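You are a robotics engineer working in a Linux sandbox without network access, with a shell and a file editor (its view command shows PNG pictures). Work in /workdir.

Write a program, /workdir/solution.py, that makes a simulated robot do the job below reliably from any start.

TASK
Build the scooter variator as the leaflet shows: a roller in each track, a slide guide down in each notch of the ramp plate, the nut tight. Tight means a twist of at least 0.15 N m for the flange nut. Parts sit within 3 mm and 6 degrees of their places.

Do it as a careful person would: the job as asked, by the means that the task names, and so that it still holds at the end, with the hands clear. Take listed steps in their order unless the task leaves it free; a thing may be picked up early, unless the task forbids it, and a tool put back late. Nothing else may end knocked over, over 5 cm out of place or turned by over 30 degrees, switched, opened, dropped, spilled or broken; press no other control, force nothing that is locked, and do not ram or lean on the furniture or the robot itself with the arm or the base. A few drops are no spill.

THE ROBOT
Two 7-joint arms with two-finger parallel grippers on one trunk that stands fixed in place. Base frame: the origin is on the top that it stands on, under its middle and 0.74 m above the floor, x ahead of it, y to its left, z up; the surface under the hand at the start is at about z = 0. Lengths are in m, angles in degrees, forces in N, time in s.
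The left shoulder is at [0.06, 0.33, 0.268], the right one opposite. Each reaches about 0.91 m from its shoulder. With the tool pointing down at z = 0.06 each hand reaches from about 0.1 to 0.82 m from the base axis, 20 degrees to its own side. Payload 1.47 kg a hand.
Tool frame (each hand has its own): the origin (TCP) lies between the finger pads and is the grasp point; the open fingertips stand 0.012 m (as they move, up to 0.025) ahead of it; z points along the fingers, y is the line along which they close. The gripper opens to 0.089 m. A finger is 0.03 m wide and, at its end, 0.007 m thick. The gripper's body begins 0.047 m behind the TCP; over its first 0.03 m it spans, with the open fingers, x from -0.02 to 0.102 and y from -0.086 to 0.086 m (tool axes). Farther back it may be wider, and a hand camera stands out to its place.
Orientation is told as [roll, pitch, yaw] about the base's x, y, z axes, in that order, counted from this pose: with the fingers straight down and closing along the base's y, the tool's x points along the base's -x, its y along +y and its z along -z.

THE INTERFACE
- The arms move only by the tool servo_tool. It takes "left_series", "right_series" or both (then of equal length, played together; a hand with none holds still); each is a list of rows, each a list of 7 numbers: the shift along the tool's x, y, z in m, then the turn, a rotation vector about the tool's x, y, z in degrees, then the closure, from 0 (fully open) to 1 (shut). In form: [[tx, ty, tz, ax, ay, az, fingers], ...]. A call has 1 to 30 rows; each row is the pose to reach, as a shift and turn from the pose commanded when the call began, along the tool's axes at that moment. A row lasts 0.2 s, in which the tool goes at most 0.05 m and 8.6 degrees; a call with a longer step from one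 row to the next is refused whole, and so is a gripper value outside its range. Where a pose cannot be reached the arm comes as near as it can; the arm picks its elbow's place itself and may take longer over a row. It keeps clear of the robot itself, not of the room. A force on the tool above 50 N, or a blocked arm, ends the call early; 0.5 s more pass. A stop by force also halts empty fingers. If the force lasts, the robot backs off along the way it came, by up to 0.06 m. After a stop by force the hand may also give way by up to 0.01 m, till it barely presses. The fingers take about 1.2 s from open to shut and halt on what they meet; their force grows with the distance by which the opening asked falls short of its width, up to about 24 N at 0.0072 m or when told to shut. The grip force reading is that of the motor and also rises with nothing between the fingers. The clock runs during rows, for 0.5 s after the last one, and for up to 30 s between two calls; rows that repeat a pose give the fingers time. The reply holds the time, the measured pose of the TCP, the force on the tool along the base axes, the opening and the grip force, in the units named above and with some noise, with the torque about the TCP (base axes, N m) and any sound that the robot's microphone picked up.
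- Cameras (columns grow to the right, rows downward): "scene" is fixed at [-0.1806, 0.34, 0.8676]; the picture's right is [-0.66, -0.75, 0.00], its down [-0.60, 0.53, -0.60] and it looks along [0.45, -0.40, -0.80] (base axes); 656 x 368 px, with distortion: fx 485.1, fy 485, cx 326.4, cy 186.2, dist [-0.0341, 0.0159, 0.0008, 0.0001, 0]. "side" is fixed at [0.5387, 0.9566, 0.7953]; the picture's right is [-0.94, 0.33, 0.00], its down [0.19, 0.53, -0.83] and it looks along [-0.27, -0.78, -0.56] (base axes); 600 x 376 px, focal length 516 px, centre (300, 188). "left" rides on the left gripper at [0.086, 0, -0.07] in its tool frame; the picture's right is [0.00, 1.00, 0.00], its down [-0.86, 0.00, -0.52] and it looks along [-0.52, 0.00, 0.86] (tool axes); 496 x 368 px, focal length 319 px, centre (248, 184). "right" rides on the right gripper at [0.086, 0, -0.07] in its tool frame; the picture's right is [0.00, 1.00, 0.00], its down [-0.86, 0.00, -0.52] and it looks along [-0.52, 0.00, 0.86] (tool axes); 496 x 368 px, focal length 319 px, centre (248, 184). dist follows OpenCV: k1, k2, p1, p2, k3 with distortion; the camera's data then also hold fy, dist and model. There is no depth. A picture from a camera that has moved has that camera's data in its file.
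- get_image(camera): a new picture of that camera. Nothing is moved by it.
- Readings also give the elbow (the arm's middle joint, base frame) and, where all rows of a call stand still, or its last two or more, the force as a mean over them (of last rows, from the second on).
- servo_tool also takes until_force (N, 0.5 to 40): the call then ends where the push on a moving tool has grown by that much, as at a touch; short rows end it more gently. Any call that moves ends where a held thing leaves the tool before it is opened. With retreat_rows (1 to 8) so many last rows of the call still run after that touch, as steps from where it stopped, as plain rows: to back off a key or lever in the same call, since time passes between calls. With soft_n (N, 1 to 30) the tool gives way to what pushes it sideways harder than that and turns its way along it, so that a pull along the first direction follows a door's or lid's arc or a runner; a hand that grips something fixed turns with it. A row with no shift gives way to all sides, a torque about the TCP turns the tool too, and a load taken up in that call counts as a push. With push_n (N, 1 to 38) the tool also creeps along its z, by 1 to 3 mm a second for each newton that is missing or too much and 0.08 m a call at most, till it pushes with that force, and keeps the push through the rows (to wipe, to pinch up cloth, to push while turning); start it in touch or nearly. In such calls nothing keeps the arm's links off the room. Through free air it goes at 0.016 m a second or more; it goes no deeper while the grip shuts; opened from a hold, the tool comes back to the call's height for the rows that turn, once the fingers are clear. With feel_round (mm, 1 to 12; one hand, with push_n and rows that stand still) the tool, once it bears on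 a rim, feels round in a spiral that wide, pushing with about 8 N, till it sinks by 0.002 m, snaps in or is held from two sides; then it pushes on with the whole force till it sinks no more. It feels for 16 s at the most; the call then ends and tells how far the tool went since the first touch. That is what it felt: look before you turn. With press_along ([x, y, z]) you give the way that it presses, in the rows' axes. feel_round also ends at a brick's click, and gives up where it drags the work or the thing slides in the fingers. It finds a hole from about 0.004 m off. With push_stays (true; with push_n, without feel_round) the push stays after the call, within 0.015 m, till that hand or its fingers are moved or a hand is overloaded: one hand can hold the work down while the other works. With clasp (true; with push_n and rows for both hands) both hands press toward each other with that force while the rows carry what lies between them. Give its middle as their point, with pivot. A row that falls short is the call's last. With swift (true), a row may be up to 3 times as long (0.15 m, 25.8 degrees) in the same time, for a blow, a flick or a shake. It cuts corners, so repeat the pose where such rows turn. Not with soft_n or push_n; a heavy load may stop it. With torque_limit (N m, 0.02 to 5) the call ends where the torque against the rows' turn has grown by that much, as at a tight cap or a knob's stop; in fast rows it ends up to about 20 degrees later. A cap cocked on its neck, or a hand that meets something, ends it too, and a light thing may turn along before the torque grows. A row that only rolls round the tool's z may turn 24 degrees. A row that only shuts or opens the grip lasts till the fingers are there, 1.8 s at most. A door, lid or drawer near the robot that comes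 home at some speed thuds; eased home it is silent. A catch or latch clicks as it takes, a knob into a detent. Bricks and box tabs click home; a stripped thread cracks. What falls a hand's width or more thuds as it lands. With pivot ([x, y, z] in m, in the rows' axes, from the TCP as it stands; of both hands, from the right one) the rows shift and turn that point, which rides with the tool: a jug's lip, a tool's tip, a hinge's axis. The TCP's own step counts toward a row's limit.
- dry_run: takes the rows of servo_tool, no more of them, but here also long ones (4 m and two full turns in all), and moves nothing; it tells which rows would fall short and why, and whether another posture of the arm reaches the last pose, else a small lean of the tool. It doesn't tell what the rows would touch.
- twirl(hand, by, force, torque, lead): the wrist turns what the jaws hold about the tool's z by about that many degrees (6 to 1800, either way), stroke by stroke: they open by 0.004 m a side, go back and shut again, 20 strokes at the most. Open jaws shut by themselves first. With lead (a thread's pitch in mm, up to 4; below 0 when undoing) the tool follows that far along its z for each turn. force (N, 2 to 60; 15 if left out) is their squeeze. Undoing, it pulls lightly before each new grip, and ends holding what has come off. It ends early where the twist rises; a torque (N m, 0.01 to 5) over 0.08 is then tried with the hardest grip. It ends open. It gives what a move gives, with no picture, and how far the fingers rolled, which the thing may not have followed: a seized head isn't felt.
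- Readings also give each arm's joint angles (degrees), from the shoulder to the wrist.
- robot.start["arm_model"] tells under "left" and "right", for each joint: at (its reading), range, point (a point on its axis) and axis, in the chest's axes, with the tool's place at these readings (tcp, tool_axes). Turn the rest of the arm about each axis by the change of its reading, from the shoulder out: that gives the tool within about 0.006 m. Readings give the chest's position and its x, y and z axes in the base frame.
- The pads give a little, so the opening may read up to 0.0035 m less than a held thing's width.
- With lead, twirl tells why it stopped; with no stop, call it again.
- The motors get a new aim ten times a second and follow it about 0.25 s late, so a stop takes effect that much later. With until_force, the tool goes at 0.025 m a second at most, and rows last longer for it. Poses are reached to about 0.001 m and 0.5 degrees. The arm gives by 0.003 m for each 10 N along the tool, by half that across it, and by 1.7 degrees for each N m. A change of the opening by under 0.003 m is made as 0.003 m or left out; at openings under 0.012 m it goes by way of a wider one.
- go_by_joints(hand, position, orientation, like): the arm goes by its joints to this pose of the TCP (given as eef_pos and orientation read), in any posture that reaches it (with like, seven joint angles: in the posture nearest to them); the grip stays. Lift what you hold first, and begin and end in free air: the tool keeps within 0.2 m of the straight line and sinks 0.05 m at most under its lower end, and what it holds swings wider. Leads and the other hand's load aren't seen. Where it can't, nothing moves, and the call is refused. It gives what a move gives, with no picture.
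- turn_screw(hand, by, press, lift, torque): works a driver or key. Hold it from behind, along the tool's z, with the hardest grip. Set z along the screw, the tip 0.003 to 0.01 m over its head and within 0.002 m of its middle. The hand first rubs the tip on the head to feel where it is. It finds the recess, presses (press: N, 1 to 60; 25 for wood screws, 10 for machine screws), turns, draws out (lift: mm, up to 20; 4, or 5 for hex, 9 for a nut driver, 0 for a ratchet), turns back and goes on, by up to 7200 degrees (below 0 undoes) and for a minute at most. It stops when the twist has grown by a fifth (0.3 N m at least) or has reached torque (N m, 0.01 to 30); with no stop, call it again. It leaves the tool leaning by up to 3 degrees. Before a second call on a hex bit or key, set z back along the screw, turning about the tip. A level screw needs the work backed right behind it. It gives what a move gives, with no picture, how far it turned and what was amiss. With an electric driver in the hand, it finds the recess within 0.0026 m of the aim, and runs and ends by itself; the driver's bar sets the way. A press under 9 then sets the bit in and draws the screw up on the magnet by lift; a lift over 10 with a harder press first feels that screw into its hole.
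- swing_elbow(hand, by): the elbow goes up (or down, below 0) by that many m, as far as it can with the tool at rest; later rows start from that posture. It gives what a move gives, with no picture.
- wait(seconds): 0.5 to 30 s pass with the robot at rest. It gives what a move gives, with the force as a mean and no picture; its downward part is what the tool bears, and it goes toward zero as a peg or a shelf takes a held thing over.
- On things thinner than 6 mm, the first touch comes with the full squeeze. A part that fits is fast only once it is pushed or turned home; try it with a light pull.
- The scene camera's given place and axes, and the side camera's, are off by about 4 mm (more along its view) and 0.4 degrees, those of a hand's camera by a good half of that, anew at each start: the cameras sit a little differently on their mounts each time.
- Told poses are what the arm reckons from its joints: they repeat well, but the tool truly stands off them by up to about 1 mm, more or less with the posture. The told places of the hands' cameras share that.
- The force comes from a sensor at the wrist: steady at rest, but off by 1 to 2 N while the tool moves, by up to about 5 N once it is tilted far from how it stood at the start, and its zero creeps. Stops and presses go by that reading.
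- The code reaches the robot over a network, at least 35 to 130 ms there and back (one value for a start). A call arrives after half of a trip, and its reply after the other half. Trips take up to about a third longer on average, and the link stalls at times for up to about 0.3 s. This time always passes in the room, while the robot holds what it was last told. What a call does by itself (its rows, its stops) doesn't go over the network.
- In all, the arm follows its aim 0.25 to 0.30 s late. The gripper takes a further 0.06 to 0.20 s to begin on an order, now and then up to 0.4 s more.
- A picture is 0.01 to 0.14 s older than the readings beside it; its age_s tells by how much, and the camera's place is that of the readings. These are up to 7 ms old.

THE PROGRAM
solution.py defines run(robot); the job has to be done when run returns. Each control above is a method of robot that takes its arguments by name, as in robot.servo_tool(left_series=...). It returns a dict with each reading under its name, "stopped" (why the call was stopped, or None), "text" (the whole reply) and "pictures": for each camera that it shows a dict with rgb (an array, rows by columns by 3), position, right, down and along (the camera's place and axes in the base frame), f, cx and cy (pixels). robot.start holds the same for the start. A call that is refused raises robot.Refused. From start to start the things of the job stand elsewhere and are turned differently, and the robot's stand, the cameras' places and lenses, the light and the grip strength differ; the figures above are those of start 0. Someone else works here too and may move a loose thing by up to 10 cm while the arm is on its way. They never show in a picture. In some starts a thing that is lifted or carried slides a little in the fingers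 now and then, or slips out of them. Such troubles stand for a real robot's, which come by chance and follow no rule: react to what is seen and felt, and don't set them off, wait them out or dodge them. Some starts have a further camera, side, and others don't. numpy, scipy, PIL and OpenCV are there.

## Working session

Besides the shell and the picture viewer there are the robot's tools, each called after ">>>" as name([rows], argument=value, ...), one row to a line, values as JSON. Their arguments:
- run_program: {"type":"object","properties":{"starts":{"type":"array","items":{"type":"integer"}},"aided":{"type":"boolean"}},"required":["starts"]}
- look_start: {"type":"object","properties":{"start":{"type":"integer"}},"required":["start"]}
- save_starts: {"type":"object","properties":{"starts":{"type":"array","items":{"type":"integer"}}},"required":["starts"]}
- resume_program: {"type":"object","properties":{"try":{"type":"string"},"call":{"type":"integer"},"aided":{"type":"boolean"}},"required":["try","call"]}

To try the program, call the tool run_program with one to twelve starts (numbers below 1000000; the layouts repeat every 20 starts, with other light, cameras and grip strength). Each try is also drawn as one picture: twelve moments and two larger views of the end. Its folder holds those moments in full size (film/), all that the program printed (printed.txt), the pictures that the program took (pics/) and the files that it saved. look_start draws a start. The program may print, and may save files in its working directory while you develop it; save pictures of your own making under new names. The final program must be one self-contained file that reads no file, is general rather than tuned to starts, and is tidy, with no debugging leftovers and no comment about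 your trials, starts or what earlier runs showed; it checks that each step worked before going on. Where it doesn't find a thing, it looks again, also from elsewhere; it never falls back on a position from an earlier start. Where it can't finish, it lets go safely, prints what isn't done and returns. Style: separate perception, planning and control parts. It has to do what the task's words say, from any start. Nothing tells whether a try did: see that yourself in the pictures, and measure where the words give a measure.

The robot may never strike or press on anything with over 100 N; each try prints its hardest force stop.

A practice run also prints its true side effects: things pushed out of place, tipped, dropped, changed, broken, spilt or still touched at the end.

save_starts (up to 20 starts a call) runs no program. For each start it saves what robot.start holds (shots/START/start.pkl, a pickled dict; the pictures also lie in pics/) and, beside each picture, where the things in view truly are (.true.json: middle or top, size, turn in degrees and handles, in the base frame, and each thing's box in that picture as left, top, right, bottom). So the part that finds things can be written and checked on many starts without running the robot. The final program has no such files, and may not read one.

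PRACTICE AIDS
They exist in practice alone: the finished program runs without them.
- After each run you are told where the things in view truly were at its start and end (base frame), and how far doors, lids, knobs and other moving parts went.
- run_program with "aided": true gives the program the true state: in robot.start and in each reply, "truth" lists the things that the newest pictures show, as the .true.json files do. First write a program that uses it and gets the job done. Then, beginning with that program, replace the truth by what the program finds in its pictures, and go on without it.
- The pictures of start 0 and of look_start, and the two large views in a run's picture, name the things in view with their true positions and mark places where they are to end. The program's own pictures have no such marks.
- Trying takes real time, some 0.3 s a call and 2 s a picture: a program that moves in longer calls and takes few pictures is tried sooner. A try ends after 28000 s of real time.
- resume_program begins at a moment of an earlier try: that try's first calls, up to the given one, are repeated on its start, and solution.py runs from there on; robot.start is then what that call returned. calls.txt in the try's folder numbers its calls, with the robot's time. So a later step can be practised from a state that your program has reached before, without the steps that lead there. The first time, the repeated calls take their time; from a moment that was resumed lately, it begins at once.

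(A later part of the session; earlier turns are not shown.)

```bash
cd /workdir && ls dev dev/src && wc -l dev/src/* && cat dev/src/1_base* dev/src/2_models*
```

```text
dev:
a1.py
c1.py
dbg.py
e1.py
e2.py
e3.py
e4.py
e5.py
e6.py
e7.py
e8.py
e9.py
ed.py
fitgeo.py
geo.py
hook.py
inhand.py
k0.py
lg.sh
lib0.py
mk.sh
model0.py
mont.py
raw.py
rep.py
shim.py
src

dev/src:
1_base.py
2_models.py
3_fit.py
4_find.py
5_bench.py
6_plan.py
7_arm.py
8_job.py
  196 dev/src/1_base.py
  100 dev/src/2_models.py
  185 dev/src/3_fit.py
  184 dev/src/4_find.py
  143 dev/src/5_bench.py
  349 dev/src/6_plan.py
  152 dev/src/7_arm.py
  286 dev/src/8_job.py
 1595 total
"""Builds the scooter variator: sleeve, six rollers, ramp plate, three slide guides, flange nut.

Lengths are in m, angles in degrees, forces in N.  The file has four parts:
geometry, perception, planning and control.
"""
import copy
import itertools
from dataclasses import dataclass
from operator import attrgetter, itemgetter

import cv2
import numpy as np
from scipy import ndimage
from scipy.spatial.transform import Rotation

# ======================================================================================
# Geometry
# ======================================================================================

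DOWN = np.diag([-1.0, 1.0, -1.0])  # tool axes with the fingers straight down, at yaw 0
UP = np.array([0.0, 0.0, 1.0])
first, second, by_score = itemgetter(0), itemgetter(1), attrgetter("score")


def wrap(angle, period=360.0):
    return (angle + period / 2) % period - period / 2


def turn(angle, axis="z"):
    return Rotation.from_euler(axis, angle, degrees=True).as_matrix()


def heading(angle):
    return np.array([np.cos(np.radians(angle)), np.sin(np.radians(angle)), 0.0])


def azimuth(vector):
    return float(np.degrees(np.arctan2(vector[1], vector[0])))


def unit(vector):
    return vector / (np.linalg.norm(vector) + 1e-12)


def angle_between(a, b):
    return float(np.degrees(np.arctan2(np.linalg.norm(np.cross(a, b)), a @ b)))


def swing(a, b):
    """The least rotation that takes the direction a to b."""
    return Rotation.from_rotvec(unit(np.cross(a, b)) * angle_between(a, b), degrees=True).as_matrix()


def flat_distance(a, b):
    return float(np.hypot(a[0] - b[0], a[1] - b[1]))


@dataclass
class Pose:
    """Origin p and axes R (as columns) of a frame."""
    p: np.ndarray
    R: np.ndarray

    @staticmethod
    def level(x, y, z, yaw=0.0):
        return Pose(np.array([x, y, z], float), turn(yaw))

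    @staticmethod
    def tool(x, y, z, yaw, pitch=0.0):
        """Fingers down; pitch leans the hand about their closing line, with the camera's side up."""
        return Pose(np.array([x, y, z], float), turn(yaw) @ DOWN @ turn(pitch, "y"))

    def __matmul__(self, other):
        return Pose(self.p + self.R @ other.p, self.R @ other.R)

    def inverse(self):
        return Pose(-self.R.T @ self.p, self.R.T)

    def outward(self, points):
        return points @ self.R.T + self.p

    def inward(self, points):
        return (points - self.p) @ self.R

    def moved(self, twist):
        """Shifted by twist[:3] and turned about its origin by the rotation vector twist[3:]."""
        return Pose(self.p + twist[:3], Rotation.from_rotvec(twist[3:]).as_matrix() @ self.R)

    def raised(self, rise):
        return Pose(self.p + rise * UP, self.R)

    def at_height(self, z):
        return Pose(np.array([self.p[0], self.p[1], z]), self.R)

    @property
    def yaw(self):
        return azimuth(self.R[:, 1]) - 90.0


def ring(radius, corners=32, phase=0.0):
    angles = np.radians(phase + np.arange(corners) * 360.0 / corners)
    return radius * np.c_[np.cos(angles), np.sin(angles)]


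def rectangle(x0, x1, y0, y1):
    return np.array([[x0, y0], [x1, y0], [x1, y1], [x0, y1]])


def repeated(outline, angles):
    return [np.asarray(outline) @ turn(angle)[:2, :2].T for angle in angles]


def bounded(planes, top=2.0):
    """A convex obstacle as rows of (outward normal, offset); the last row is its top."""
    return np.vstack([planes, [0, 0, 1, top]])


def block(outline, top):
    """An upright obstacle; the outline runs anticlockwise."""
    sides = np.roll(outline, -1, 0) - outline
    normals = sides[:, ::-1] * [1, -1] / np.linalg.norm(sides, axis=1, keepdims=True)
    return bounded(np.c_[normals, np.zeros(len(sides)), (normals * outline).sum(1)], top)


def post(centre, radius, top):
    return block(ring(radius * 1.035, 12) + centre[:2], top)


def placed(outline, pose):
    return outline @ turn(pose.yaw)[:2, :2].T + pose.p[:2]


def hull(points):
    return cv2.convexHull(np.asarray(points, np.float32))[:, 0].astype(float)


def distances(obstacles, points):
    """Distance from each point to the nearest of the obstacles; below 0 inside one."""
    planes = np.vstack([obstacle[:-1] for obstacle in obstacles])
    firsts = np.cumsum([0] + [len(obstacle) - 1 for obstacle in obstacles[:-1]])
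    beside = np.maximum.reduceat(points @ planes[:, :3].T - planes[:, 3], firsts, axis=-1)
    above = points[..., 2:] - [obstacle[-1, 3] for obstacle in obstacles]
    return np.where((beside > 0) & (above > 0), np.hypot(beside, above), np.maximum(beside, above)).min(-1)


def gap(obstacles, centres, radii):
    """The least distance between the balls and the obstacles; below 0 where they overlap."""
    return float(np.min(distances(obstacles, centres) - radii))


class Shape:
    """A solid made of upright prisms, each given as (bottom, top, outline, holes...)."""

    def __init__(self, spacing, *prisms):
        self.prisms, points, tangents, flanks = [], [], [], []
        for bottom, top, *outlines in prisms:
            starts = np.vstack(outlines)
            sides = np.vstack([np.roll(o, -1, 0) - o for o in outlines])
            before = np.vstack([o - np.roll(o, 1, 0) for o in outlines])
            self.prisms.append((bottom, top, starts, sides, outlines))
            for start, side, last in zip(starts, sides, before):
                edges = [(np.r_[start, z], np.r_[side, 0.0], np.zeros(4)) for z in (bottom, top)]
                rounded = side @ last > 0.9 * np.linalg.norm(side) * np.linalg.norm(last)
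                edges.append((np.r_[start, bottom], UP * (top - bottom), np.r_[last, side] * rounded))
                for origin, edge, flank in edges:
                    length = np.linalg.norm(edge)
                    count = max(1, round(length / spacing))
                    points += [origin + edge * (i + 0.5) / count for i in range(count)]
                    tangents += [edge / length] * count
                    flanks += [flank] * count
        self.points, self.tangents, self.flanks = map(np.array, (points, tangents, flanks))
        self.radius = np.linalg.norm(self.points, axis=1).max() + spacing

    def edges(self, eye):
        """Edge points with their directions; on round faces only the outline seen from eye."""
        sight, f = self.points - eye, self.flanks
        keep = ((f[:, 0] * sight[:, 1] - f[:, 1] * sight[:, 0])
                * (f[:, 2] * sight[:, 1] - f[:, 3] * sight[:, 0])) <= 0
        return self.points[keep], self.tangents[keep]

    def cast(self, eye, rays):
        """Distance along each unit ray from eye to the solid, inf for a miss."""
        hits = np.full(len(rays), np.inf)
        near = np.flatnonzero(eye @ eye - (rays @ eye) ** 2 < self.radius ** 2)
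        dx, dy, dz = rays[near].T[..., None].astype(np.float32) + np.float32(1e-9)
        for bottom, top, starts, sides, _ in self.prisms:
            (ax, ay), (sx, sy) = (starts - eye[:2]).T.astype(np.float32), sides.T.astype(np.float32)
            across = dx * sy - dy * sx + np.float32(1e-15)
            along, where = (ax * sy - ay * sx) / across, (ax * dy - ay * dx) / across
            crossed = (where >= 0) & (where < 1)
            ends = (bottom - eye[2]) / dz, (top - eye[2]) / dz
            enter, leave = np.maximum(np.minimum(*ends), 0), np.maximum(*ends)
            crossed &= along > enter
            hit = np.where(crossed.sum(1) % 2 == 1, enter[:, 0], np.where(crossed, along, np.inf).min(1))
            hits[near] = np.minimum(hits[near], np.where(hit < leave[:, 0], hit, np.inf))
        return hits


# ---- The things of the job.  Loose parts have their origin at their middle. ------------

LEAFLET_SLOPE, LEAFLET_TOP = 54.0, 0.27
RIBS = (60.0, 180.0, 300.0)
TRACKS = tuple(30.0 + 60.0 * i for i in range(6))


def slotted(back, half_width):
    """Outline of a slide guide, with its slot toward +x."""
    half = [(back, half_width), (0.0065, half_width), (0.0065, 0.0023), (0.0, 0.0023)]
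    return np.array(half + [(x, -y) for x, y in reversed(half)])


def notched_disc():
    arc = [0.0485 * heading(a)[:2] for a in np.linspace(7.1, 112.9, 20)]
    return np.vstack(repeated([(0.0366, -0.006), (0.0366, 0.006)] + arc, (0, 120, 240)))


def track_walls():
    arc = [0.0506 * heading(a)[:2] for a in np.linspace(10.0, 50.0, 6)]
    return repeated([(0.0153, 0.0088)] + arc, TRACKS)


BASE = Shape(0.003, (0.0, 0.008, rectangle(-0.074, 0.074, -0.074, 0.074)))
RIB_SET = Shape(0.001, (0.044, 0.059, *repeated(rectangle(0.043, 0.051, -0.0013, 0.0013), RIBS)))
PULLEY = Shape(0.003,
               (0.0, 0.008, rectangle(-0.074, 0.074, -0.074, 0.074)),
               (0.026, 0.030, ring(0.0624, 64)),
               (0.030, 0.056, ring(0.0538, 64), ring(0.0506, 64)),
               (0.030, 0.044, *track_walls()),
               (0.030, 0.042, ring(0.0175), ring(0.0133)),
               (0.044, 0.059, *repeated(rectangle(0.043, 0.051, -0.0013, 0.0013), RIBS)),
               (0.030, 0.077, ring(0.0055, 16)))


@dataclass(eq=False)
class Kind:
    """A sort of loose part.  Directions are in the part's own frame."""
    name: str
    shape: Shape
    colour: str
    patches: list   # (radius, height) of the patch of that colour that it may show from above
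    rests: list     # (axes, least turn that looks the same) for each way to lie; the first is that of its seat
    ups: list       # directions that may point up in its seat
    closings: list  # directions along which the fingers may close to build it in
    width: float    # between the fingers then
    grip: float     # height of the fingertips over its middle then
    seats: list     # its places, in the pulley's frame

    def underside(self, axes):
        """How far it reaches below its middle with these axes."""
        return -(self.shape.points @ axes[2]).min()


AS_IS, ON_SIDE, UPSIDE_DOWN = np.eye(3), turn(90, "x"), turn(180, "x")
ALL_ROUND = [heading(a) for a in range(0, 360, 15)]

SLEEVE = Kind(
    "sleeve", Shape(0.0015, (-0.0207, 0.0207, ring(0.012), ring(0.0074))),
    colour="dark", patches=[(0.012, 0.041), (0.015, 0.015)], rests=[(AS_IS, 0), (ON_SIDE, 180)],
    ups=[UP, -UP], closings=ALL_ROUND, width=0.024, grip=0.011, seats=[Pose.level(0, 0, 0.029)])
ROLLER = Kind(
    "roller", Shape(0.001, (-0.0073, 0.0073, ring(0.0096)), (-0.0074, 0.0074, ring(0.007))),
    colour="blue", patches=[(0.009, 0.016)], rests=[(ON_SIDE, 180), (AS_IS, 0)],
    ups=ALL_ROUND, closings=[UP, -UP], width=0.015, grip=0.002,
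    seats=[Pose(0.028 * heading(a) + 0.040 * UP, turn(a) @ ON_SIDE) for a in TRACKS])
PLATE = Kind(
    "ramp plate", Shape(0.002, (-0.007, -0.004, notched_disc()), (-0.004, 0.007, ring(0.014), ring(0.0073, 24))),
    colour="grey", patches=[(0.046, 0.003)], rests=[(AS_IS, 120)],
    ups=[UP], closings=ALL_ROUND, width=0.028, grip=-0.002, seats=[Pose.level(0, 0, 0.057, RIBS[0])])
GUIDE = Kind(
    "slide guide", Shape(0.001, (-0.0085, 0.0, slotted(-0.0043, 0.0057)), (0.0, 0.0085, slotted(-0.0065, 0.008))),
    colour="cream", patches=[(0.008, 0.013)],
    rests=[(axes, 360) for axes in (AS_IS, UPSIDE_DOWN, ON_SIDE, ON_SIDE.T, turn(90, "y"), turn(-90, "y"))],
    ups=[UP], closings=ALL_ROUND[6::12], width=0.016, grip=0.002,
    seats=[Pose(0.0418 * heading(a) + 0.053 * UP, turn(a)) for a in RIBS])
NUT = Kind(
    "flange nut", Shape(0.001, (-0.006, -0.004, ring(0.0134), ring(0.006, 24)),
                        (-0.004, 0.006, ring(0.01097, 6, 30.0), ring(0.006, 24))),
    colour="brass", patches=[(0.012, 0.008)], rests=[(AS_IS, 60), (UPSIDE_DOWN, 60), (turn(111, "y"), 360)],
    ups=[UP], closings=ALL_ROUND[::4], width=0.019, grip=-0.0015, seats=[Pose.level(0, 0, 0.070)])
KINDS = (SLEEVE, ROLLER, PLATE, GUIDE, NUT)


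def finger_reach(width):
    """How far the fingertips stand ahead of the TCP at this opening."""
    return np.sqrt(0.055 ** 2 - (width / 2 - 0.009) ** 2) - 0.030


def finger_shape(width):
    """What the two fingers hide from the hand's camera, in the tool frame."""
    tip, y = finger_reach(width), width / 2

    def pair(half_length, thickness):
        return repeated(rectangle(-half_length, half_length, y - 0.0002, y + thickness), (0, 180))

    return Shape(0.01, (tip - 0.07, tip, *pair(0.0165, 0.0078)), (tip - 0.07, tip - 0.007, *pair(0.009, 0.015)),
                 (tip - 0.07, tip - 0.032, *pair(0.018, 0.030)), (tip - 0.07, tip - 0.044, *pair(0.018, 0.060)))
```

```bash
cd /workdir && cat dev/src/3_fit* dev/src/4_find*
```

```text
# ======================================================================================
# Perception
# ======================================================================================

def colour_masks(rgb):
    """Masks of the colours that tell the things apart, judged against the green of the table."""
    red, light, blue = cv2.split(np.log(cv2.GaussianBlur(rgb.astype(np.float32), None, 0.7) + 4))
    red, blue = red - light, blue - light
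    greenness = -np.maximum(red, blue) * (light > 3.5)
    table = greenness >= 0.5 * np.percentile(greenness, 98)
    red, blue = red - np.median(red[table]), blue - np.median(blue[table])
    green = np.hypot(red, blue) < 0.13
    lighting = ndimage.median_filter(np.where(green, light, np.median(light[table]))[4::8, 4::8], 11)
    light = light - cv2.resize(lighting, light.shape[::-1])
    grey = (abs(red - 0.29) < 0.11) & (abs(blue - 0.13) < 0.1)
    return {"table": green & (light > -0.4), "grey": grey, "dark": grey | green & (light < -0.4) | (light < -0.9),
            "blue": blue > 0.4, "brass": blue < -0.3, "warm": red - blue > 0.4, "red": (red > 0.55) & (blue > 0.05),
            "wood": (abs(red - 0.53) < 0.12) & (abs(blue + 0.15) < 0.17), "glare": light > 0.55,
            "cream": (abs(red - 0.31) < 0.12) & (blue > -0.3) & ((blue < 0.03) | (blue < 0.22) & (light > 0.6))}


def gradient_products(rgb):
    """Products of the relative colour gradients, at twice the picture's size."""
    image = cv2.resize(rgb.astype(np.float32), None, fx=2, fy=2, interpolation=cv2.INTER_CUBIC)
    image = cv2.GaussianBlur(image, None, 1.0)
    level = cv2.GaussianBlur(image.mean(2), None, 6.0)[..., None] + 25.0
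    gx, gy = (cv2.Sobel(image, cv2.CV_32F, *order) / (4 * level) for order in ((1, 0), (0, 1)))
    return np.dstack([(gx * gx).mean(2), (gx * gy).mean(2), (gy * gy).mean(2)])


class View:
    """A picture with its camera, and the things known to stand in the way."""

    def __init__(self, picture, mount=None, blocks=()):
        self.rgb = np.ascontiguousarray(picture["rgb"])
        self.focal, self.centre = picture["f"], np.array([picture["cx"], picture["cy"]]) - 0.5
        if picture.get("dist") is not None:
            lens = np.array([[self.focal, 0, self.centre[0]], [0, picture["fy"], self.centre[1]], [0, 0, 1]])
            plain = lens.copy()
            plain[1, 1] = self.focal
            self.rgb = cv2.undistort(self.rgb, lens, np.array(picture["dist"], float), None, plain)
        axes = np.array([picture["right"], picture["down"], picture["along"]], float).T
        self.told = Pose(np.array(picture["position"], float), Rotation.from_matrix(axes).as_matrix())
        self.camera = self.told @ mount if mount else self.told
        self.blocks = list(blocks)
        self.size = np.array(self.rgb.shape[1::-1])
        self.colours, self.gradients = colour_masks(self.rgb), gradient_products(self.rgb)

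    def behind(self, things):
        """The same view, with these things (shape, pose) in the way too."""
        view = copy.copy(self)
        view.blocks = self.blocks + list(things)
        return view

    def project(self, points):
        local = self.camera.inward(points)
        return self.focal * local[..., :2] / np.maximum(local[..., 2:], 1e-3) + self.centre

    def rays(self, pixels):
        local = np.concatenate([(pixels - self.centre) / self.focal, np.ones_like(pixels[..., :1])], -1)
        return local / np.linalg.norm(local, axis=-1, keepdims=True) @ self.camera.R.T

    def shows(self, pixels, border=3):
        return ((pixels > border) & (pixels < self.size - 1 - border)).all(-1)

    def depth(self, rays, things):
        depth = np.full(len(rays), np.inf)
        for shape, pose in things:
            depth = np.minimum(depth, shape.cast(pose.inward(self.camera.p), rays @ pose.R))
        return depth

    def sees(self, points, things=()):
        sight = points - self.camera.p
        distance = np.linalg.norm(sight, axis=1)
        free = self.depth(sight / distance[:, None], self.blocks + list(things)) > distance - 0.0004
        return free & self.shows(self.project(points))

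    def cover(self, things):
        """Mask of the pixels that the things cover."""
        mask = np.zeros(self.size[::-1], np.uint8)
        for shape, pose in things:
            for bottom, top, _, _, outlines in shape.prisms:
                low, high = ([(16 * self.project(pose.outward(np.c_[o, np.full(len(o), z)]))).astype(np.int32)
                              for o in outlines] for z in (bottom, top))
                walls = [np.stack([a, np.roll(a, 1, 0), np.roll(b, 1, 0), b], 1) for a, b in zip(low, high)]
                for polygons in [low, high] + [[wall] for wall in np.vstack(walls)]:
                    cv2.fillPoly(mask, polygons, 1, shift=4)
        return mask > 0

    def contrast(self, pixels, normals):
        """Relative change of colour per pixel across edges with these normals; pixels is (n, m, 2)."""
        xx, xy, yy = cv2.remap(self.gradients, (2 * pixels + 0.5).astype(np.float32), None, cv2.INTER_LINEAR).T
        nx, ny = normals.T
        across = np.maximum(xx * nx * nx + 2 * xy * nx * ny + yy * ny * ny, 0)
        return (across ** 1.5 / (xx + yy + 1e-9)).T

    def edges(self, shape, pose):
        """The shape's edge points that are in sight, their pixels and their normals in the picture."""
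        points, tangents = shape.edges(pose.inward(self.camera.p))
        points, tangents = pose.outward(points), tangents @ pose.R.T
        seen = self.sees(points, [(shape, pose)])
        points, pixels = points[seen], self.project(points[seen])
        along = self.project(points + 1e-4 * tangents[seen]) - pixels
        along /= np.linalg.norm(along, axis=1, keepdims=True) + 1e-12
        return points, pixels, along[:, ::-1] * [1, -1]


def clarity(contrast):
    """How surely there is an edge, from 0 to 1."""
    return contrast ** 2 / (contrast ** 2 + 0.04 ** 2)


def freedoms(shifts=(), turns=()):
    """Twists for refine: each vector is one way to move, as long as the doubt about it."""
    return np.array([np.r_[v, 0, 0, 0] for v in shifts] + [np.r_[0, 0, 0, np.radians(v)] for v in turns])


ON_TABLE = freedoms(0.01 * np.eye(3)[:2], [20 * UP])
MOUNT_DOUBT = np.r_[[0.003] * 3, [np.radians(0.3)] * 3]


def sweep(views, shape, pose, reach, axes=np.eye(3)[:2]):
    """Tries all shifts of pose along two axes, up to reach.  Returns the best pose and its score."""
    pixel = min(np.linalg.norm(pose.p - view.camera.p) / view.focal for view in views)
    steps = np.linspace(-reach, reach, 2 * int(np.ceil(reach / (1.2 * pixel))) + 1)
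    shifts = np.array(list(itertools.product(steps, steps))) @ axes
    total, count = np.zeros(len(shifts)), 12
    for view in views:
        points, pixels, normals = (a[::1 + len(a) // 150] for a in view.edges(shape, pose))
        if len(points):
            slopes = (view.project(points[:, None] + 0.001 * axes) - pixels[:, None]) / 0.001
            total += clarity(view.contrast(pixels[:, None] + shifts @ axes.T @ slopes, normals)).sum(0)
            count += len(points)
    return Pose(pose.p + shifts[total.argmax()], pose.R), total.max() / count


def edge_offsets(view, pixels, normals, span):
    """Distance to the clearest edge near each pixel along its normal, and how clear that edge is."""
    steps = np.arange(-span - 0.5, span + 0.51, 0.5)
    profile = view.contrast(pixels[:, None] + steps[:, None] * normals[:, None], normals)
    left, middle, right = profile[:, :-2], profile[:, 1:-1], profile[:, 2:]
    merit = ((middle >= left) & (middle > right)) * np.sqrt(middle) * np.exp(-0.5 * (steps[1:-1] / span) ** 2)
    best = np.arange(len(pixels)), merit.argmax(1)
    bend = np.minimum(left[best] - 2 * middle[best] + right[best], -1e-9)
    offsets = steps[1:-1][best[1]] + np.clip(0.25 * (left[best] - right[best]) / bend, -0.25, 0.25)
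    return offsets, clarity(middle[best]) * (merit[best] > 0)


def refine(views, shape, pose, twists, spans=(3, 2, 1.5, 1), mount=None):
    """Moves pose along the twists till the shape's edges lie on those in the views.

    With mount, the camera's seat on the hand is fitted too.  Returns pose, score and mount.
    """
    total, score = np.zeros(len(twists) + (6 if mount else 0)), 0.0
    for span in spans:
        rows, offsets, weights = [], [], []
        for view in views:
            points, pixels, normals = view.edges(shape, pose)
            if len(points) < 12:
                continue
            local, slope = view.camera.inward(points), (pixels - view.centre) / view.focal
            gain = view.focal / local[:, 2:] * np.c_[normals, -(normals * slope).sum(1)]
            world = gain @ view.camera.R.T
            row = np.c_[world, np.cross(points - pose.p, world)] @ twists.T
            rows.append(np.c_[row, -np.c_[gain, np.cross(local, gain)] * MOUNT_DOUBT] if mount else row)
            offset, weight = edge_offsets(view, pixels, normals, span)
            offsets.append(offset)
            weights.append(weight)
        if not rows:
            return pose, 0.0, mount
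        rows, offsets, weights = np.vstack(rows), np.concatenate(offsets), np.concatenate(weights)
        step = np.zeros_like(total)
        for tolerance in np.geomspace(span, 0.4, 6):
            weighted = rows.T * (weights / (1 + ((offsets - rows @ step) / tolerance) ** 2))
            step = np.linalg.solve(weighted @ rows + np.eye(len(step)), weighted @ offsets - total)
        total += step
        score = float(np.mean(weights * np.exp(-0.5 * ((offsets - rows @ step) / 0.7) ** 2)))
        pose = pose.moved(step[:len(twists)] @ twists)
        if mount:
            mount = mount @ Pose.level(0, 0, 0).moved(step[-6:] * MOUNT_DOUBT)
            for view in views:
                view.camera = view.told @ mount
    return pose, score, mount


class Overhead:
    """What a set of views shows, as maps from above."""

    def __init__(self, views, x_range, y_range, step=0.002):
        self.views, self.step = views, step
        self.unhidden = [~view.cover(view.blocks) for view in views]
        self.xs, self.ys = np.arange(*x_range, step), np.arange(*y_range, step)

    def share(self, colour, z):
        """For each cell at height z, the share of the views that show this colour there."""
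        total = 0.0
        for view, unhidden in zip(self.views, self.unhidden):
            layers = np.dstack([view.colours[colour] & unhidden, unhidden]).astype(np.float32)
            total += cv2.remap(layers, view.project(self.cells(z)).astype(np.float32), None, cv2.INTER_LINEAR)
        return total[..., 0] / np.maximum(total[..., 1], 1)

    def room(self, obstacles):
        """For each cell of the table, the distance to the nearest of the obstacles."""
        return np.array([distances(obstacles, row) for row in self.cells(0.0)])

    def cells(self, z):
        return np.stack(np.meshgrid(self.xs, self.ys, [z], indexing="ij"), -1)[:, :, 0]

    def points(self, cells):
        return np.c_[self.xs[cells[:, 0]], self.ys[cells[:, 1]]]

    def patches(self, colour, radius, z):
        """(score, middle) of round patches of the colour that stand alone."""
        size = int(2 * radius / self.step)
        reach = np.hypot(*np.mgrid[-size:size + 1, -size:size + 1]) * self.step / radius
        inside, around = reach <= 1, (reach > 1.4) & (reach <= 2)
        response = cv2.filter2D(self.share(colour, z), -1, inside / inside.sum() - around / around.sum())
        peaks = np.argwhere((response > 0.15) & (response == ndimage.maximum_filter(response, 2 * size + 1)))
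        return [(float(response[i, j]), np.array([self.xs[i], self.ys[j], z])) for i, j in peaks]


def largest(mask):
    labels, _ = ndimage.label(mask)
    return mask & (labels == np.bincount(labels[mask], minlength=1).argmax())


@dataclass(eq=False)
class Part:
    kind: Kind
    pose: Pose
    score: float = 1.0

    @property
    def points(self):
        return self.pose.outward(self.kind.shape.points)

    @property
    def up(self):
        """The direction that is to point up in its seat."""
        if self.kind is ROLLER:
            return unit(UP - self.pose.R[:, 2] * self.pose.R[2, 2] + 1e-6 * self.pose.R[:, 0])
        return max((self.pose.R @ up for up in self.kind.ups), key=itemgetter(2))

    @property
    def lean(self):
        return angle_between(self.up, UP)

    def blocks(self):
        """Obstacles that cover it."""
        for bottom, top, corners, *_ in self.kind.shape.prisms:
            points = self.pose.outward(np.vstack([np.c_[corners, np.full(len(corners), z)] for z in (bottom, top)]))
            sides = ring(1.0, 12, azimuth(max(self.pose.R.T, key=lambda axis: np.hypot(*axis[:2]))))
            yield bounded(np.c_[sides, np.zeros(12), (points[:, :2] @ sides.T).max(0)], points[:, 2].max())


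def likeness(views, kind, pose):
    """How well the kind's colour fills its outline at this pose, and no more than that."""
    inside, around = [[0.0]], [[0.0]]
    for view in views:
        distance = np.linalg.norm(pose.p - view.camera.p)
        steps = np.linspace(-1.4, 1.4, 25) * kind.shape.radius * view.focal / distance
        pixels = view.project(pose.p) + np.array(list(itertools.product(steps, steps)))
        rays = view.rays(pixels)
        depth = view.depth(rays, [(kind.shape, pose)])
        covered = np.isfinite(depth)
        near, wider = (ndimage.binary_dilation(covered.reshape(25, 25), iterations=n).ravel() for n in (1, 3))
        seen = view.shows(pixels) & (view.depth(rays, view.blocks) > np.minimum(depth, distance))
        for chosen, samples in ((covered, inside), (wider & ~near, around)):
            columns, rows = pixels[chosen & seen].round().astype(int).T
            coloured = view.colours[kind.colour][rows, columns]
            samples.append(coloured[coloured | ~view.colours["glare"][rows, columns]])
    return float(np.concatenate(inside).mean() - np.concatenate(around).mean())


def fitted(views, kind, pose, twists):
    """The part that fits best near the pose, scored by its edges and its colour."""
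    pose, score, _ = refine(views, kind.shape, pose, twists)
    return Part(kind, pose, float(score * np.sqrt(np.clip(likeness(views, kind, pose), 0.1, 1))))


def triangulate(views, shape, pose, reach):
    """Seeks the shape in each view alone.  Returns the pose where the lines of sight meet, and a score."""
    matrix, vector, scores = 0.02 * np.outer(UP, UP), 0.02 * pose.p[2] * UP, []
    for view in views:
        found, score = sweep([view], shape, pose, reach)
        sight = unit(found.p - view.camera.p)
        across = score * (np.eye(3) - np.outer(sight, sight))
        matrix, vector = matrix + across, vector + across @ found.p
        scores.append(score)
    return Pose(np.linalg.solve(matrix + 1e-6 * np.eye(3), vector + 1e-6 * pose.p), pose.R), np.mean(scores)


def locate(views, kind, point, floor, reach=0.01, step=15):
    """The loose part near the point, lying in whatever way matches the views best."""
    views = [view for view in views if view.sees(point[None] + UP * 0.01).any()] or views[-1:]
    twists = ON_TABLE if len(views) == 1 else np.vstack([ON_TABLE, freedoms([0.002 * UP], 4 * np.eye(3)[:2])])
    options = []
    for axes, period in kind.rests:
        middle = np.r_[point[:2], floor + kind.underside(axes)]
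        options += [triangulate(views, kind.shape, Pose(middle, turn(yaw) @ axes), reach)
                    for yaw in np.arange(0, period or 1, min(step, 0.2 / kind.shape.radius))]
    parts = [fitted(views, kind, pose, twists) for pose, _ in sorted(options, key=second)[-8:]]
    for part in parts:
        part.score /= 1 + (max(abs(part.points[:, 2].min() - floor) - 0.003, 0) / 0.02) ** 2
    return max(parts, key=by_score)


def settle(view, part, floor):
    """A part that stands about right is taken to stand level, and is placed by this view alone."""
    pose = part.pose
    if part.lean < (8 if part.kind is not PLATE else 2):
        pose = Pose(pose.p, swing(part.up, UP) @ pose.R)
        resting = floor + part.kind.underside(pose.R)
        pose = pose.at_height(resting if abs(pose.p[2] - resting) < 0.003 else pose.p[2])
    return fitted([view], part.kind, pose, ON_TABLE)


def calibrate(views, pulley):
    """From views all round the pulley: its pose, the fit's score and the camera's true seat on the hand."""
    anywhere = freedoms(0.01 * np.eye(3), [UP])
    seen = [refine([view], PULLEY, sweep([view], PULLEY, pulley, 0.016)[0], anywhere, (4, 3, 2, 1.5))[0].p
            for view in views]
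    pulley = Pose(np.mean(seen, 0) * [1, 1, 0], pulley.R)
    mount = Pose(np.median([(pulley.p - p) @ view.told.R for p, view in zip(seen, views)], 0), np.eye(3))
    for view in views:
        view.camera = view.told @ mount
    return refine(views, PULLEY, pulley, ON_TABLE, (4, 3, 2, 1.5, 1, 1), mount)


def refit_held(view, held, tool, lifted):
    """The held part as the hand's camera sees it.

    While it stands, only its place between the pads is in doubt; once lifted, how far it has slid down.
    """
    (x, y, z), shape = tool.R.T, held.kind.shape
    way, reach = (UP, 0.008) if lifted else (x, 0.004)
    aside, twists = 0.0003 / reach * y, freedoms([0.003 * way, 0.0001 * x, 0.00005 * y], [0.1 * z])
    if held.kind is PLATE:  # large enough to show all of its pose
        aside = 0.5 * x if lifted else aside
        twists = freedoms([0.003 * way, 0.002 * x, 0.0001 * y], [5 * z, 2 * y * lifted])
    pose, score, _ = refine([view], shape, sweep([view], shape, tool @ held.pose, reach, np.array([way, aside]))[0], twists)
    return Part(held.kind, tool.inverse() @ pose, score)


def refit_seated(views, kind, seat):
    """The part that shows at or near this place."""
    starts = [Pose(seat.p, turn(yaw) @ seat.R) for yaw in ((0, 15, 30, 45) if kind is NUT else (0,))]
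    twists = freedoms(np.diag([0.001, 0.001, 0.0005]), np.diag([1, 1, 3]))
    return max((fitted(views, kind, sweep(views, kind.shape, pose, 0.002)[0], twists) for pose in starts), key=by_score)


def bronze_share(views, seat):
    """How much of the bush's bronze shows where the sleeve's upper end belongs."""
    end = seat.outward(np.c_[ring(0.0098), np.full(32, 0.0207)])
    shown = [[1.0]]
    for view in views:
        columns, rows = view.project(end[view.sees(end)]).round().astype(int).T
        shown.append(view.colours["warm"][rows, columns])
    return np.concatenate(shown).mean()


def is_seated(views, kind, seat):
    """Whether the views show a part of this kind sitting well in this place."""
    part = refit_seated(views, kind, seat)
    shows = bronze_share(views, seat) < 0.3 and part.score > 0.1 if kind is SLEEVE else part.score > 0.27
    askew = kind is PLATE and abs(wrap(part.pose.yaw - seat.yaw)) > 1.5
    return shows and not askew and part.lean < 5 and np.linalg.norm(part.pose.p - seat.p) < 0.0025
```

```bash
cd /workdir && cat dev/src/5_bench*
```

```text
def find_pulley(views):
    """The pulley's pose, by its red base; which side of the base is which stays open."""
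    above = Overhead(views, (0.1, 0.65), (-0.5, 0.5))
    red = cv2.blur(np.minimum(3 * above.share("red", 0.008), 1), (74, 74))
    x, y = above.points(np.array([np.unravel_index(red.argmax(), red.shape)]))[0]
    pose = max((sweep(views, BASE, Pose.level(x, y, 0, yaw), 0.012) for yaw in range(-45, 45, 3)), key=second)[0]
    return max((refine(views, PULLEY, pose @ Pose.level(0, 0, 0, yaw), ON_TABLE)[:2] for yaw in (0, 90)), key=second)


def face_ribs(views, pulley):
    """Of the pulley's pose and the one turned half round, that whose ribs show in the views."""
    poses = [pulley @ Pose.level(0, 0, 0, yaw) for yaw in (0, 180)]
    return max(poses, key=lambda pose: refine(views, RIB_SET, pose, freedoms([0.0002 * UP]), (1,))[1])


class Bench:
    """What is known of the table: the pulley, the loose parts, the built-in ones and what is in the way."""

    MAST = [post(np.zeros(2), 0.055, 0.08), block(rectangle(-0.09, 0.075, -0.03, 0.03), 0.125),
            block(rectangle(-0.2, 0.015, -0.02, 0.02), 1.0)]

    PULLEY_PARTS = [(rectangle(-0.074, 0.074, -0.074, 0.074), 0.010), (ring(0.063, 16), 0.031),
                    (ring(0.052, 16), 0.044), (ring(0.007, 8), 0.077),
                    *((rim, 0.056) for rim in repeated(rectangle(0.0505, 0.054, -0.0095, 0.0095), range(0, 360, 20))),
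                    *((rib, 0.059) for rib in repeated(rectangle(0.043, 0.051, -0.0013, 0.0013), RIBS))]

    def __init__(self, feet):
        self.feet = [post(foot, 0.065, 0.015) for foot in feet]
        self.fixed, self.board, self.pulley = list(self.MAST), None, None
        self.loose, self.built, self.mistaken = [], {}, []

    def obstacles(self):
        found = self.fixed + self.feet + [b for part in self.loose for b in part.blocks()]
        if self.board is not None:
            found.append(block(self.board, 0.010))
        if self.pulley:
            found += [block(placed(outline, self.pulley), top) for outline, top in self.PULLEY_PARTS]
            found += [b for (kind, _), pose in self.built.items() for b in Part(kind, self.pulley @ pose).blocks()]
        return found

    def assembly(self, pulley):
        """The pulley and what is built into it, as shapes with poses."""
        return [(PULLEY, pulley)] + [(kind.shape, pulley @ pose) for (kind, _), pose in self.built.items()]

    def open_seats(self, kind):
        return [i for i in range(len(kind.seats)) if (kind, i) not in self.built]

    def next_kind(self):
        return next((kind for kind in KINDS if self.open_seats(kind)), None)

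    def in_pulley(self, point):
        return flat_distance(point, self.pulley.p) < 0.056 and point[2] > 0.035

    def floor(self, kind, point):
        """Height of what a part at this point rests on."""
        if self.in_pulley(point):
            return 0.053 if (PLATE, 0) in self.built else 0.044
        if self.board is not None and gap([block(self.board, 1.0)], point * [1, 1, 0], 0.0) < 0:
            return 0.006 if kind is ROLLER else 0.009
        return 0.008 * (np.abs(self.pulley.inward(point)[:2]).max() < 0.074)

    def map_walls(self, views):
        """Notes the walls and the leaflets.  Returns the map from above, and where it shows the bare table."""
        above = Overhead(views, (0.0, 0.9), (-0.8, 0.8), 0.004)
        bare = largest(ndimage.binary_opening(above.share("table", 0.0) > 0.2, np.ones((3, 3))))
        self.fixed = self.MAST + self._walls(above, bare)
        return above, bare

    def map_table(self, views):
        """Notes the walls, the board, the loose parts and whatever else stands about."""
        views = [view.behind(self.assembly(self.pulley)) for view in views]
        above, bare = self.map_walls(views)
        wood = (above.share("wood", 0.009) > 0.3) & (above.room(self.fixed) > 0)
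        wood = largest(ndimage.binary_opening(wood, np.ones((2, 2))))
        self.board = None
        if wood.sum() * above.step ** 2 > 0.004:
            self.board = hull(cv2.boxPoints(cv2.minAreaRect(above.points(np.argwhere(wood)).astype(np.float32))))
        self.loose, closer = [], Overhead(views, (0.04, 0.76), (-0.66, 0.6))
        for kind in (PLATE, ROLLER, NUT, SLEEVE, GUIDE):
            if self.open_seats(kind):
                self.loose += self._search_table(closer, kind)[:len(self.open_seats(kind))]
        labels, count = ndimage.label(~bare & (above.room(self.obstacles()) > 0.02) & (above.xs > 0.15)[:, None])
        for cells in (np.argwhere(labels == i + 1) for i in range(count)):
            if len(cells) * above.step ** 2 > 0.001:
                self.fixed.append(block(hull(above.points(cells)), 0.08))

    def _search_table(self, above, kind):
        """Parts of this kind on the table that aren't known yet, the likeliest first."""
        found = []
        taken = self.fixed + self.feet + [post(self.pulley.p, 0.052, 1.0)]
        taken += [b for part in self.loose for b in part.blocks()]
        taken += [post(part.pose.p, 0.015, 1.0) for part in self.mistaken if part.kind is kind]
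        patches = [patch for radius, z in kind.patches for patch in above.patches(kind.colour, radius, z)]
        for strength, point in sorted(patches, key=first, reverse=True):
            if gap(taken, point * [1, 1, 0], 0.002) > 0 and len(found) < len(kind.seats) + 4:
                floor = self.floor(kind, point * [1, 1, 0])
                part = locate(above.views, kind, point, floor, 0.005, 30)
                part.pose = part.pose.at_height(floor + kind.underside(part.pose.R))
                found.append((part, strength * part.score))
                taken.append(post(point, 0.8 * kind.shape.radius + 0.004, 1.0))
        return [part for part, merit in sorted(found, key=second, reverse=True) if merit > 0.04]

    def check_seat(self, views, pulley, kind, index):
        """Notes whether this seat is filled, by close views of the pulley."""
        self.built.pop((kind, index), None)
        if is_seated([view.behind(self.assembly(pulley)) for view in views], kind, pulley @ kind.seats[index]):
            self.built[kind, index] = kind.seats[index]

    def search_pulley(self, views, pulley, kind):
        """Notes a part of this kind that lies astray in the pulley, if the table is short of one."""
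        if sum(part.kind is kind and part.score > 0.3 for part in self.loose) >= len(self.open_seats(kind)):
            return
        floor = self.floor(kind, pulley.p + 0.05 * UP)
        alike = [(shape, pose) for shape, pose in self.assembly(pulley) if shape is kind.shape]
        above = Overhead([view.behind(alike) for view in views], *(pulley.p[:2, None] + [-0.07, 0.07]), 0.001)
        patches = [patch for radius, z in kind.patches for patch in above.patches(kind.colour, radius, floor + z)]
        points = [point for _, point in sorted(patches, key=first, reverse=True) if self.in_pulley(point)]
        views = [view.behind(self.assembly(pulley)) for view in views]
        parts = [locate(views, kind, point, floor) for point in points[:4]]
        self.loose += [part for part in sorted(parts, key=by_score)[-1:] if part.score > 0.3]

    def free_spots(self, near):
        """Places on the bare table with room round them, the nearest first."""
        spots = np.array(list(itertools.product(np.arange(0.2, 0.5, 0.025), np.arange(-0.4, 0.41, 0.025), [0.0])))
        room = np.minimum(distances(self.obstacles(), spots), 0.09)
        order = np.argsort(np.linalg.norm(spots - near, axis=1) - 6 * room)
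        return spots[order[room[order] > 0.055]]

    @staticmethod
    def _walls(above, bare):
        """The walls round the table, and the leaflets, which lean back from where the bare top ends."""
        xs, ys = above.xs[bare.sum(1) > 10], above.ys[bare.sum(0) > 10]
        found = [bounded([-1, 0, 0, -xs[-1]]), bounded([0, 1, 0, ys[0]]), bounded([0, -1, 0, -ys[-1]])]
        fronts = np.where(bare, above.xs[:, None], 0).max(0)
        nx, _, nz = turn(-LEAFLET_SLOPE, "y") @ UP
        for y in np.arange(ys[0] + 0.02, ys[-1] - 0.02, 0.02):
            front = np.median(fronts[abs(above.ys - y) < 0.011])
            if front < xs[-1] - 0.03:
                found.append(bounded([[nx, 0, nz, nx * front], [0, 0, 1, LEAFLET_TOP],
                                      [0, 1, 0, y + 0.025], [0, -1, 0, 0.025 - y]]))
        return found
```

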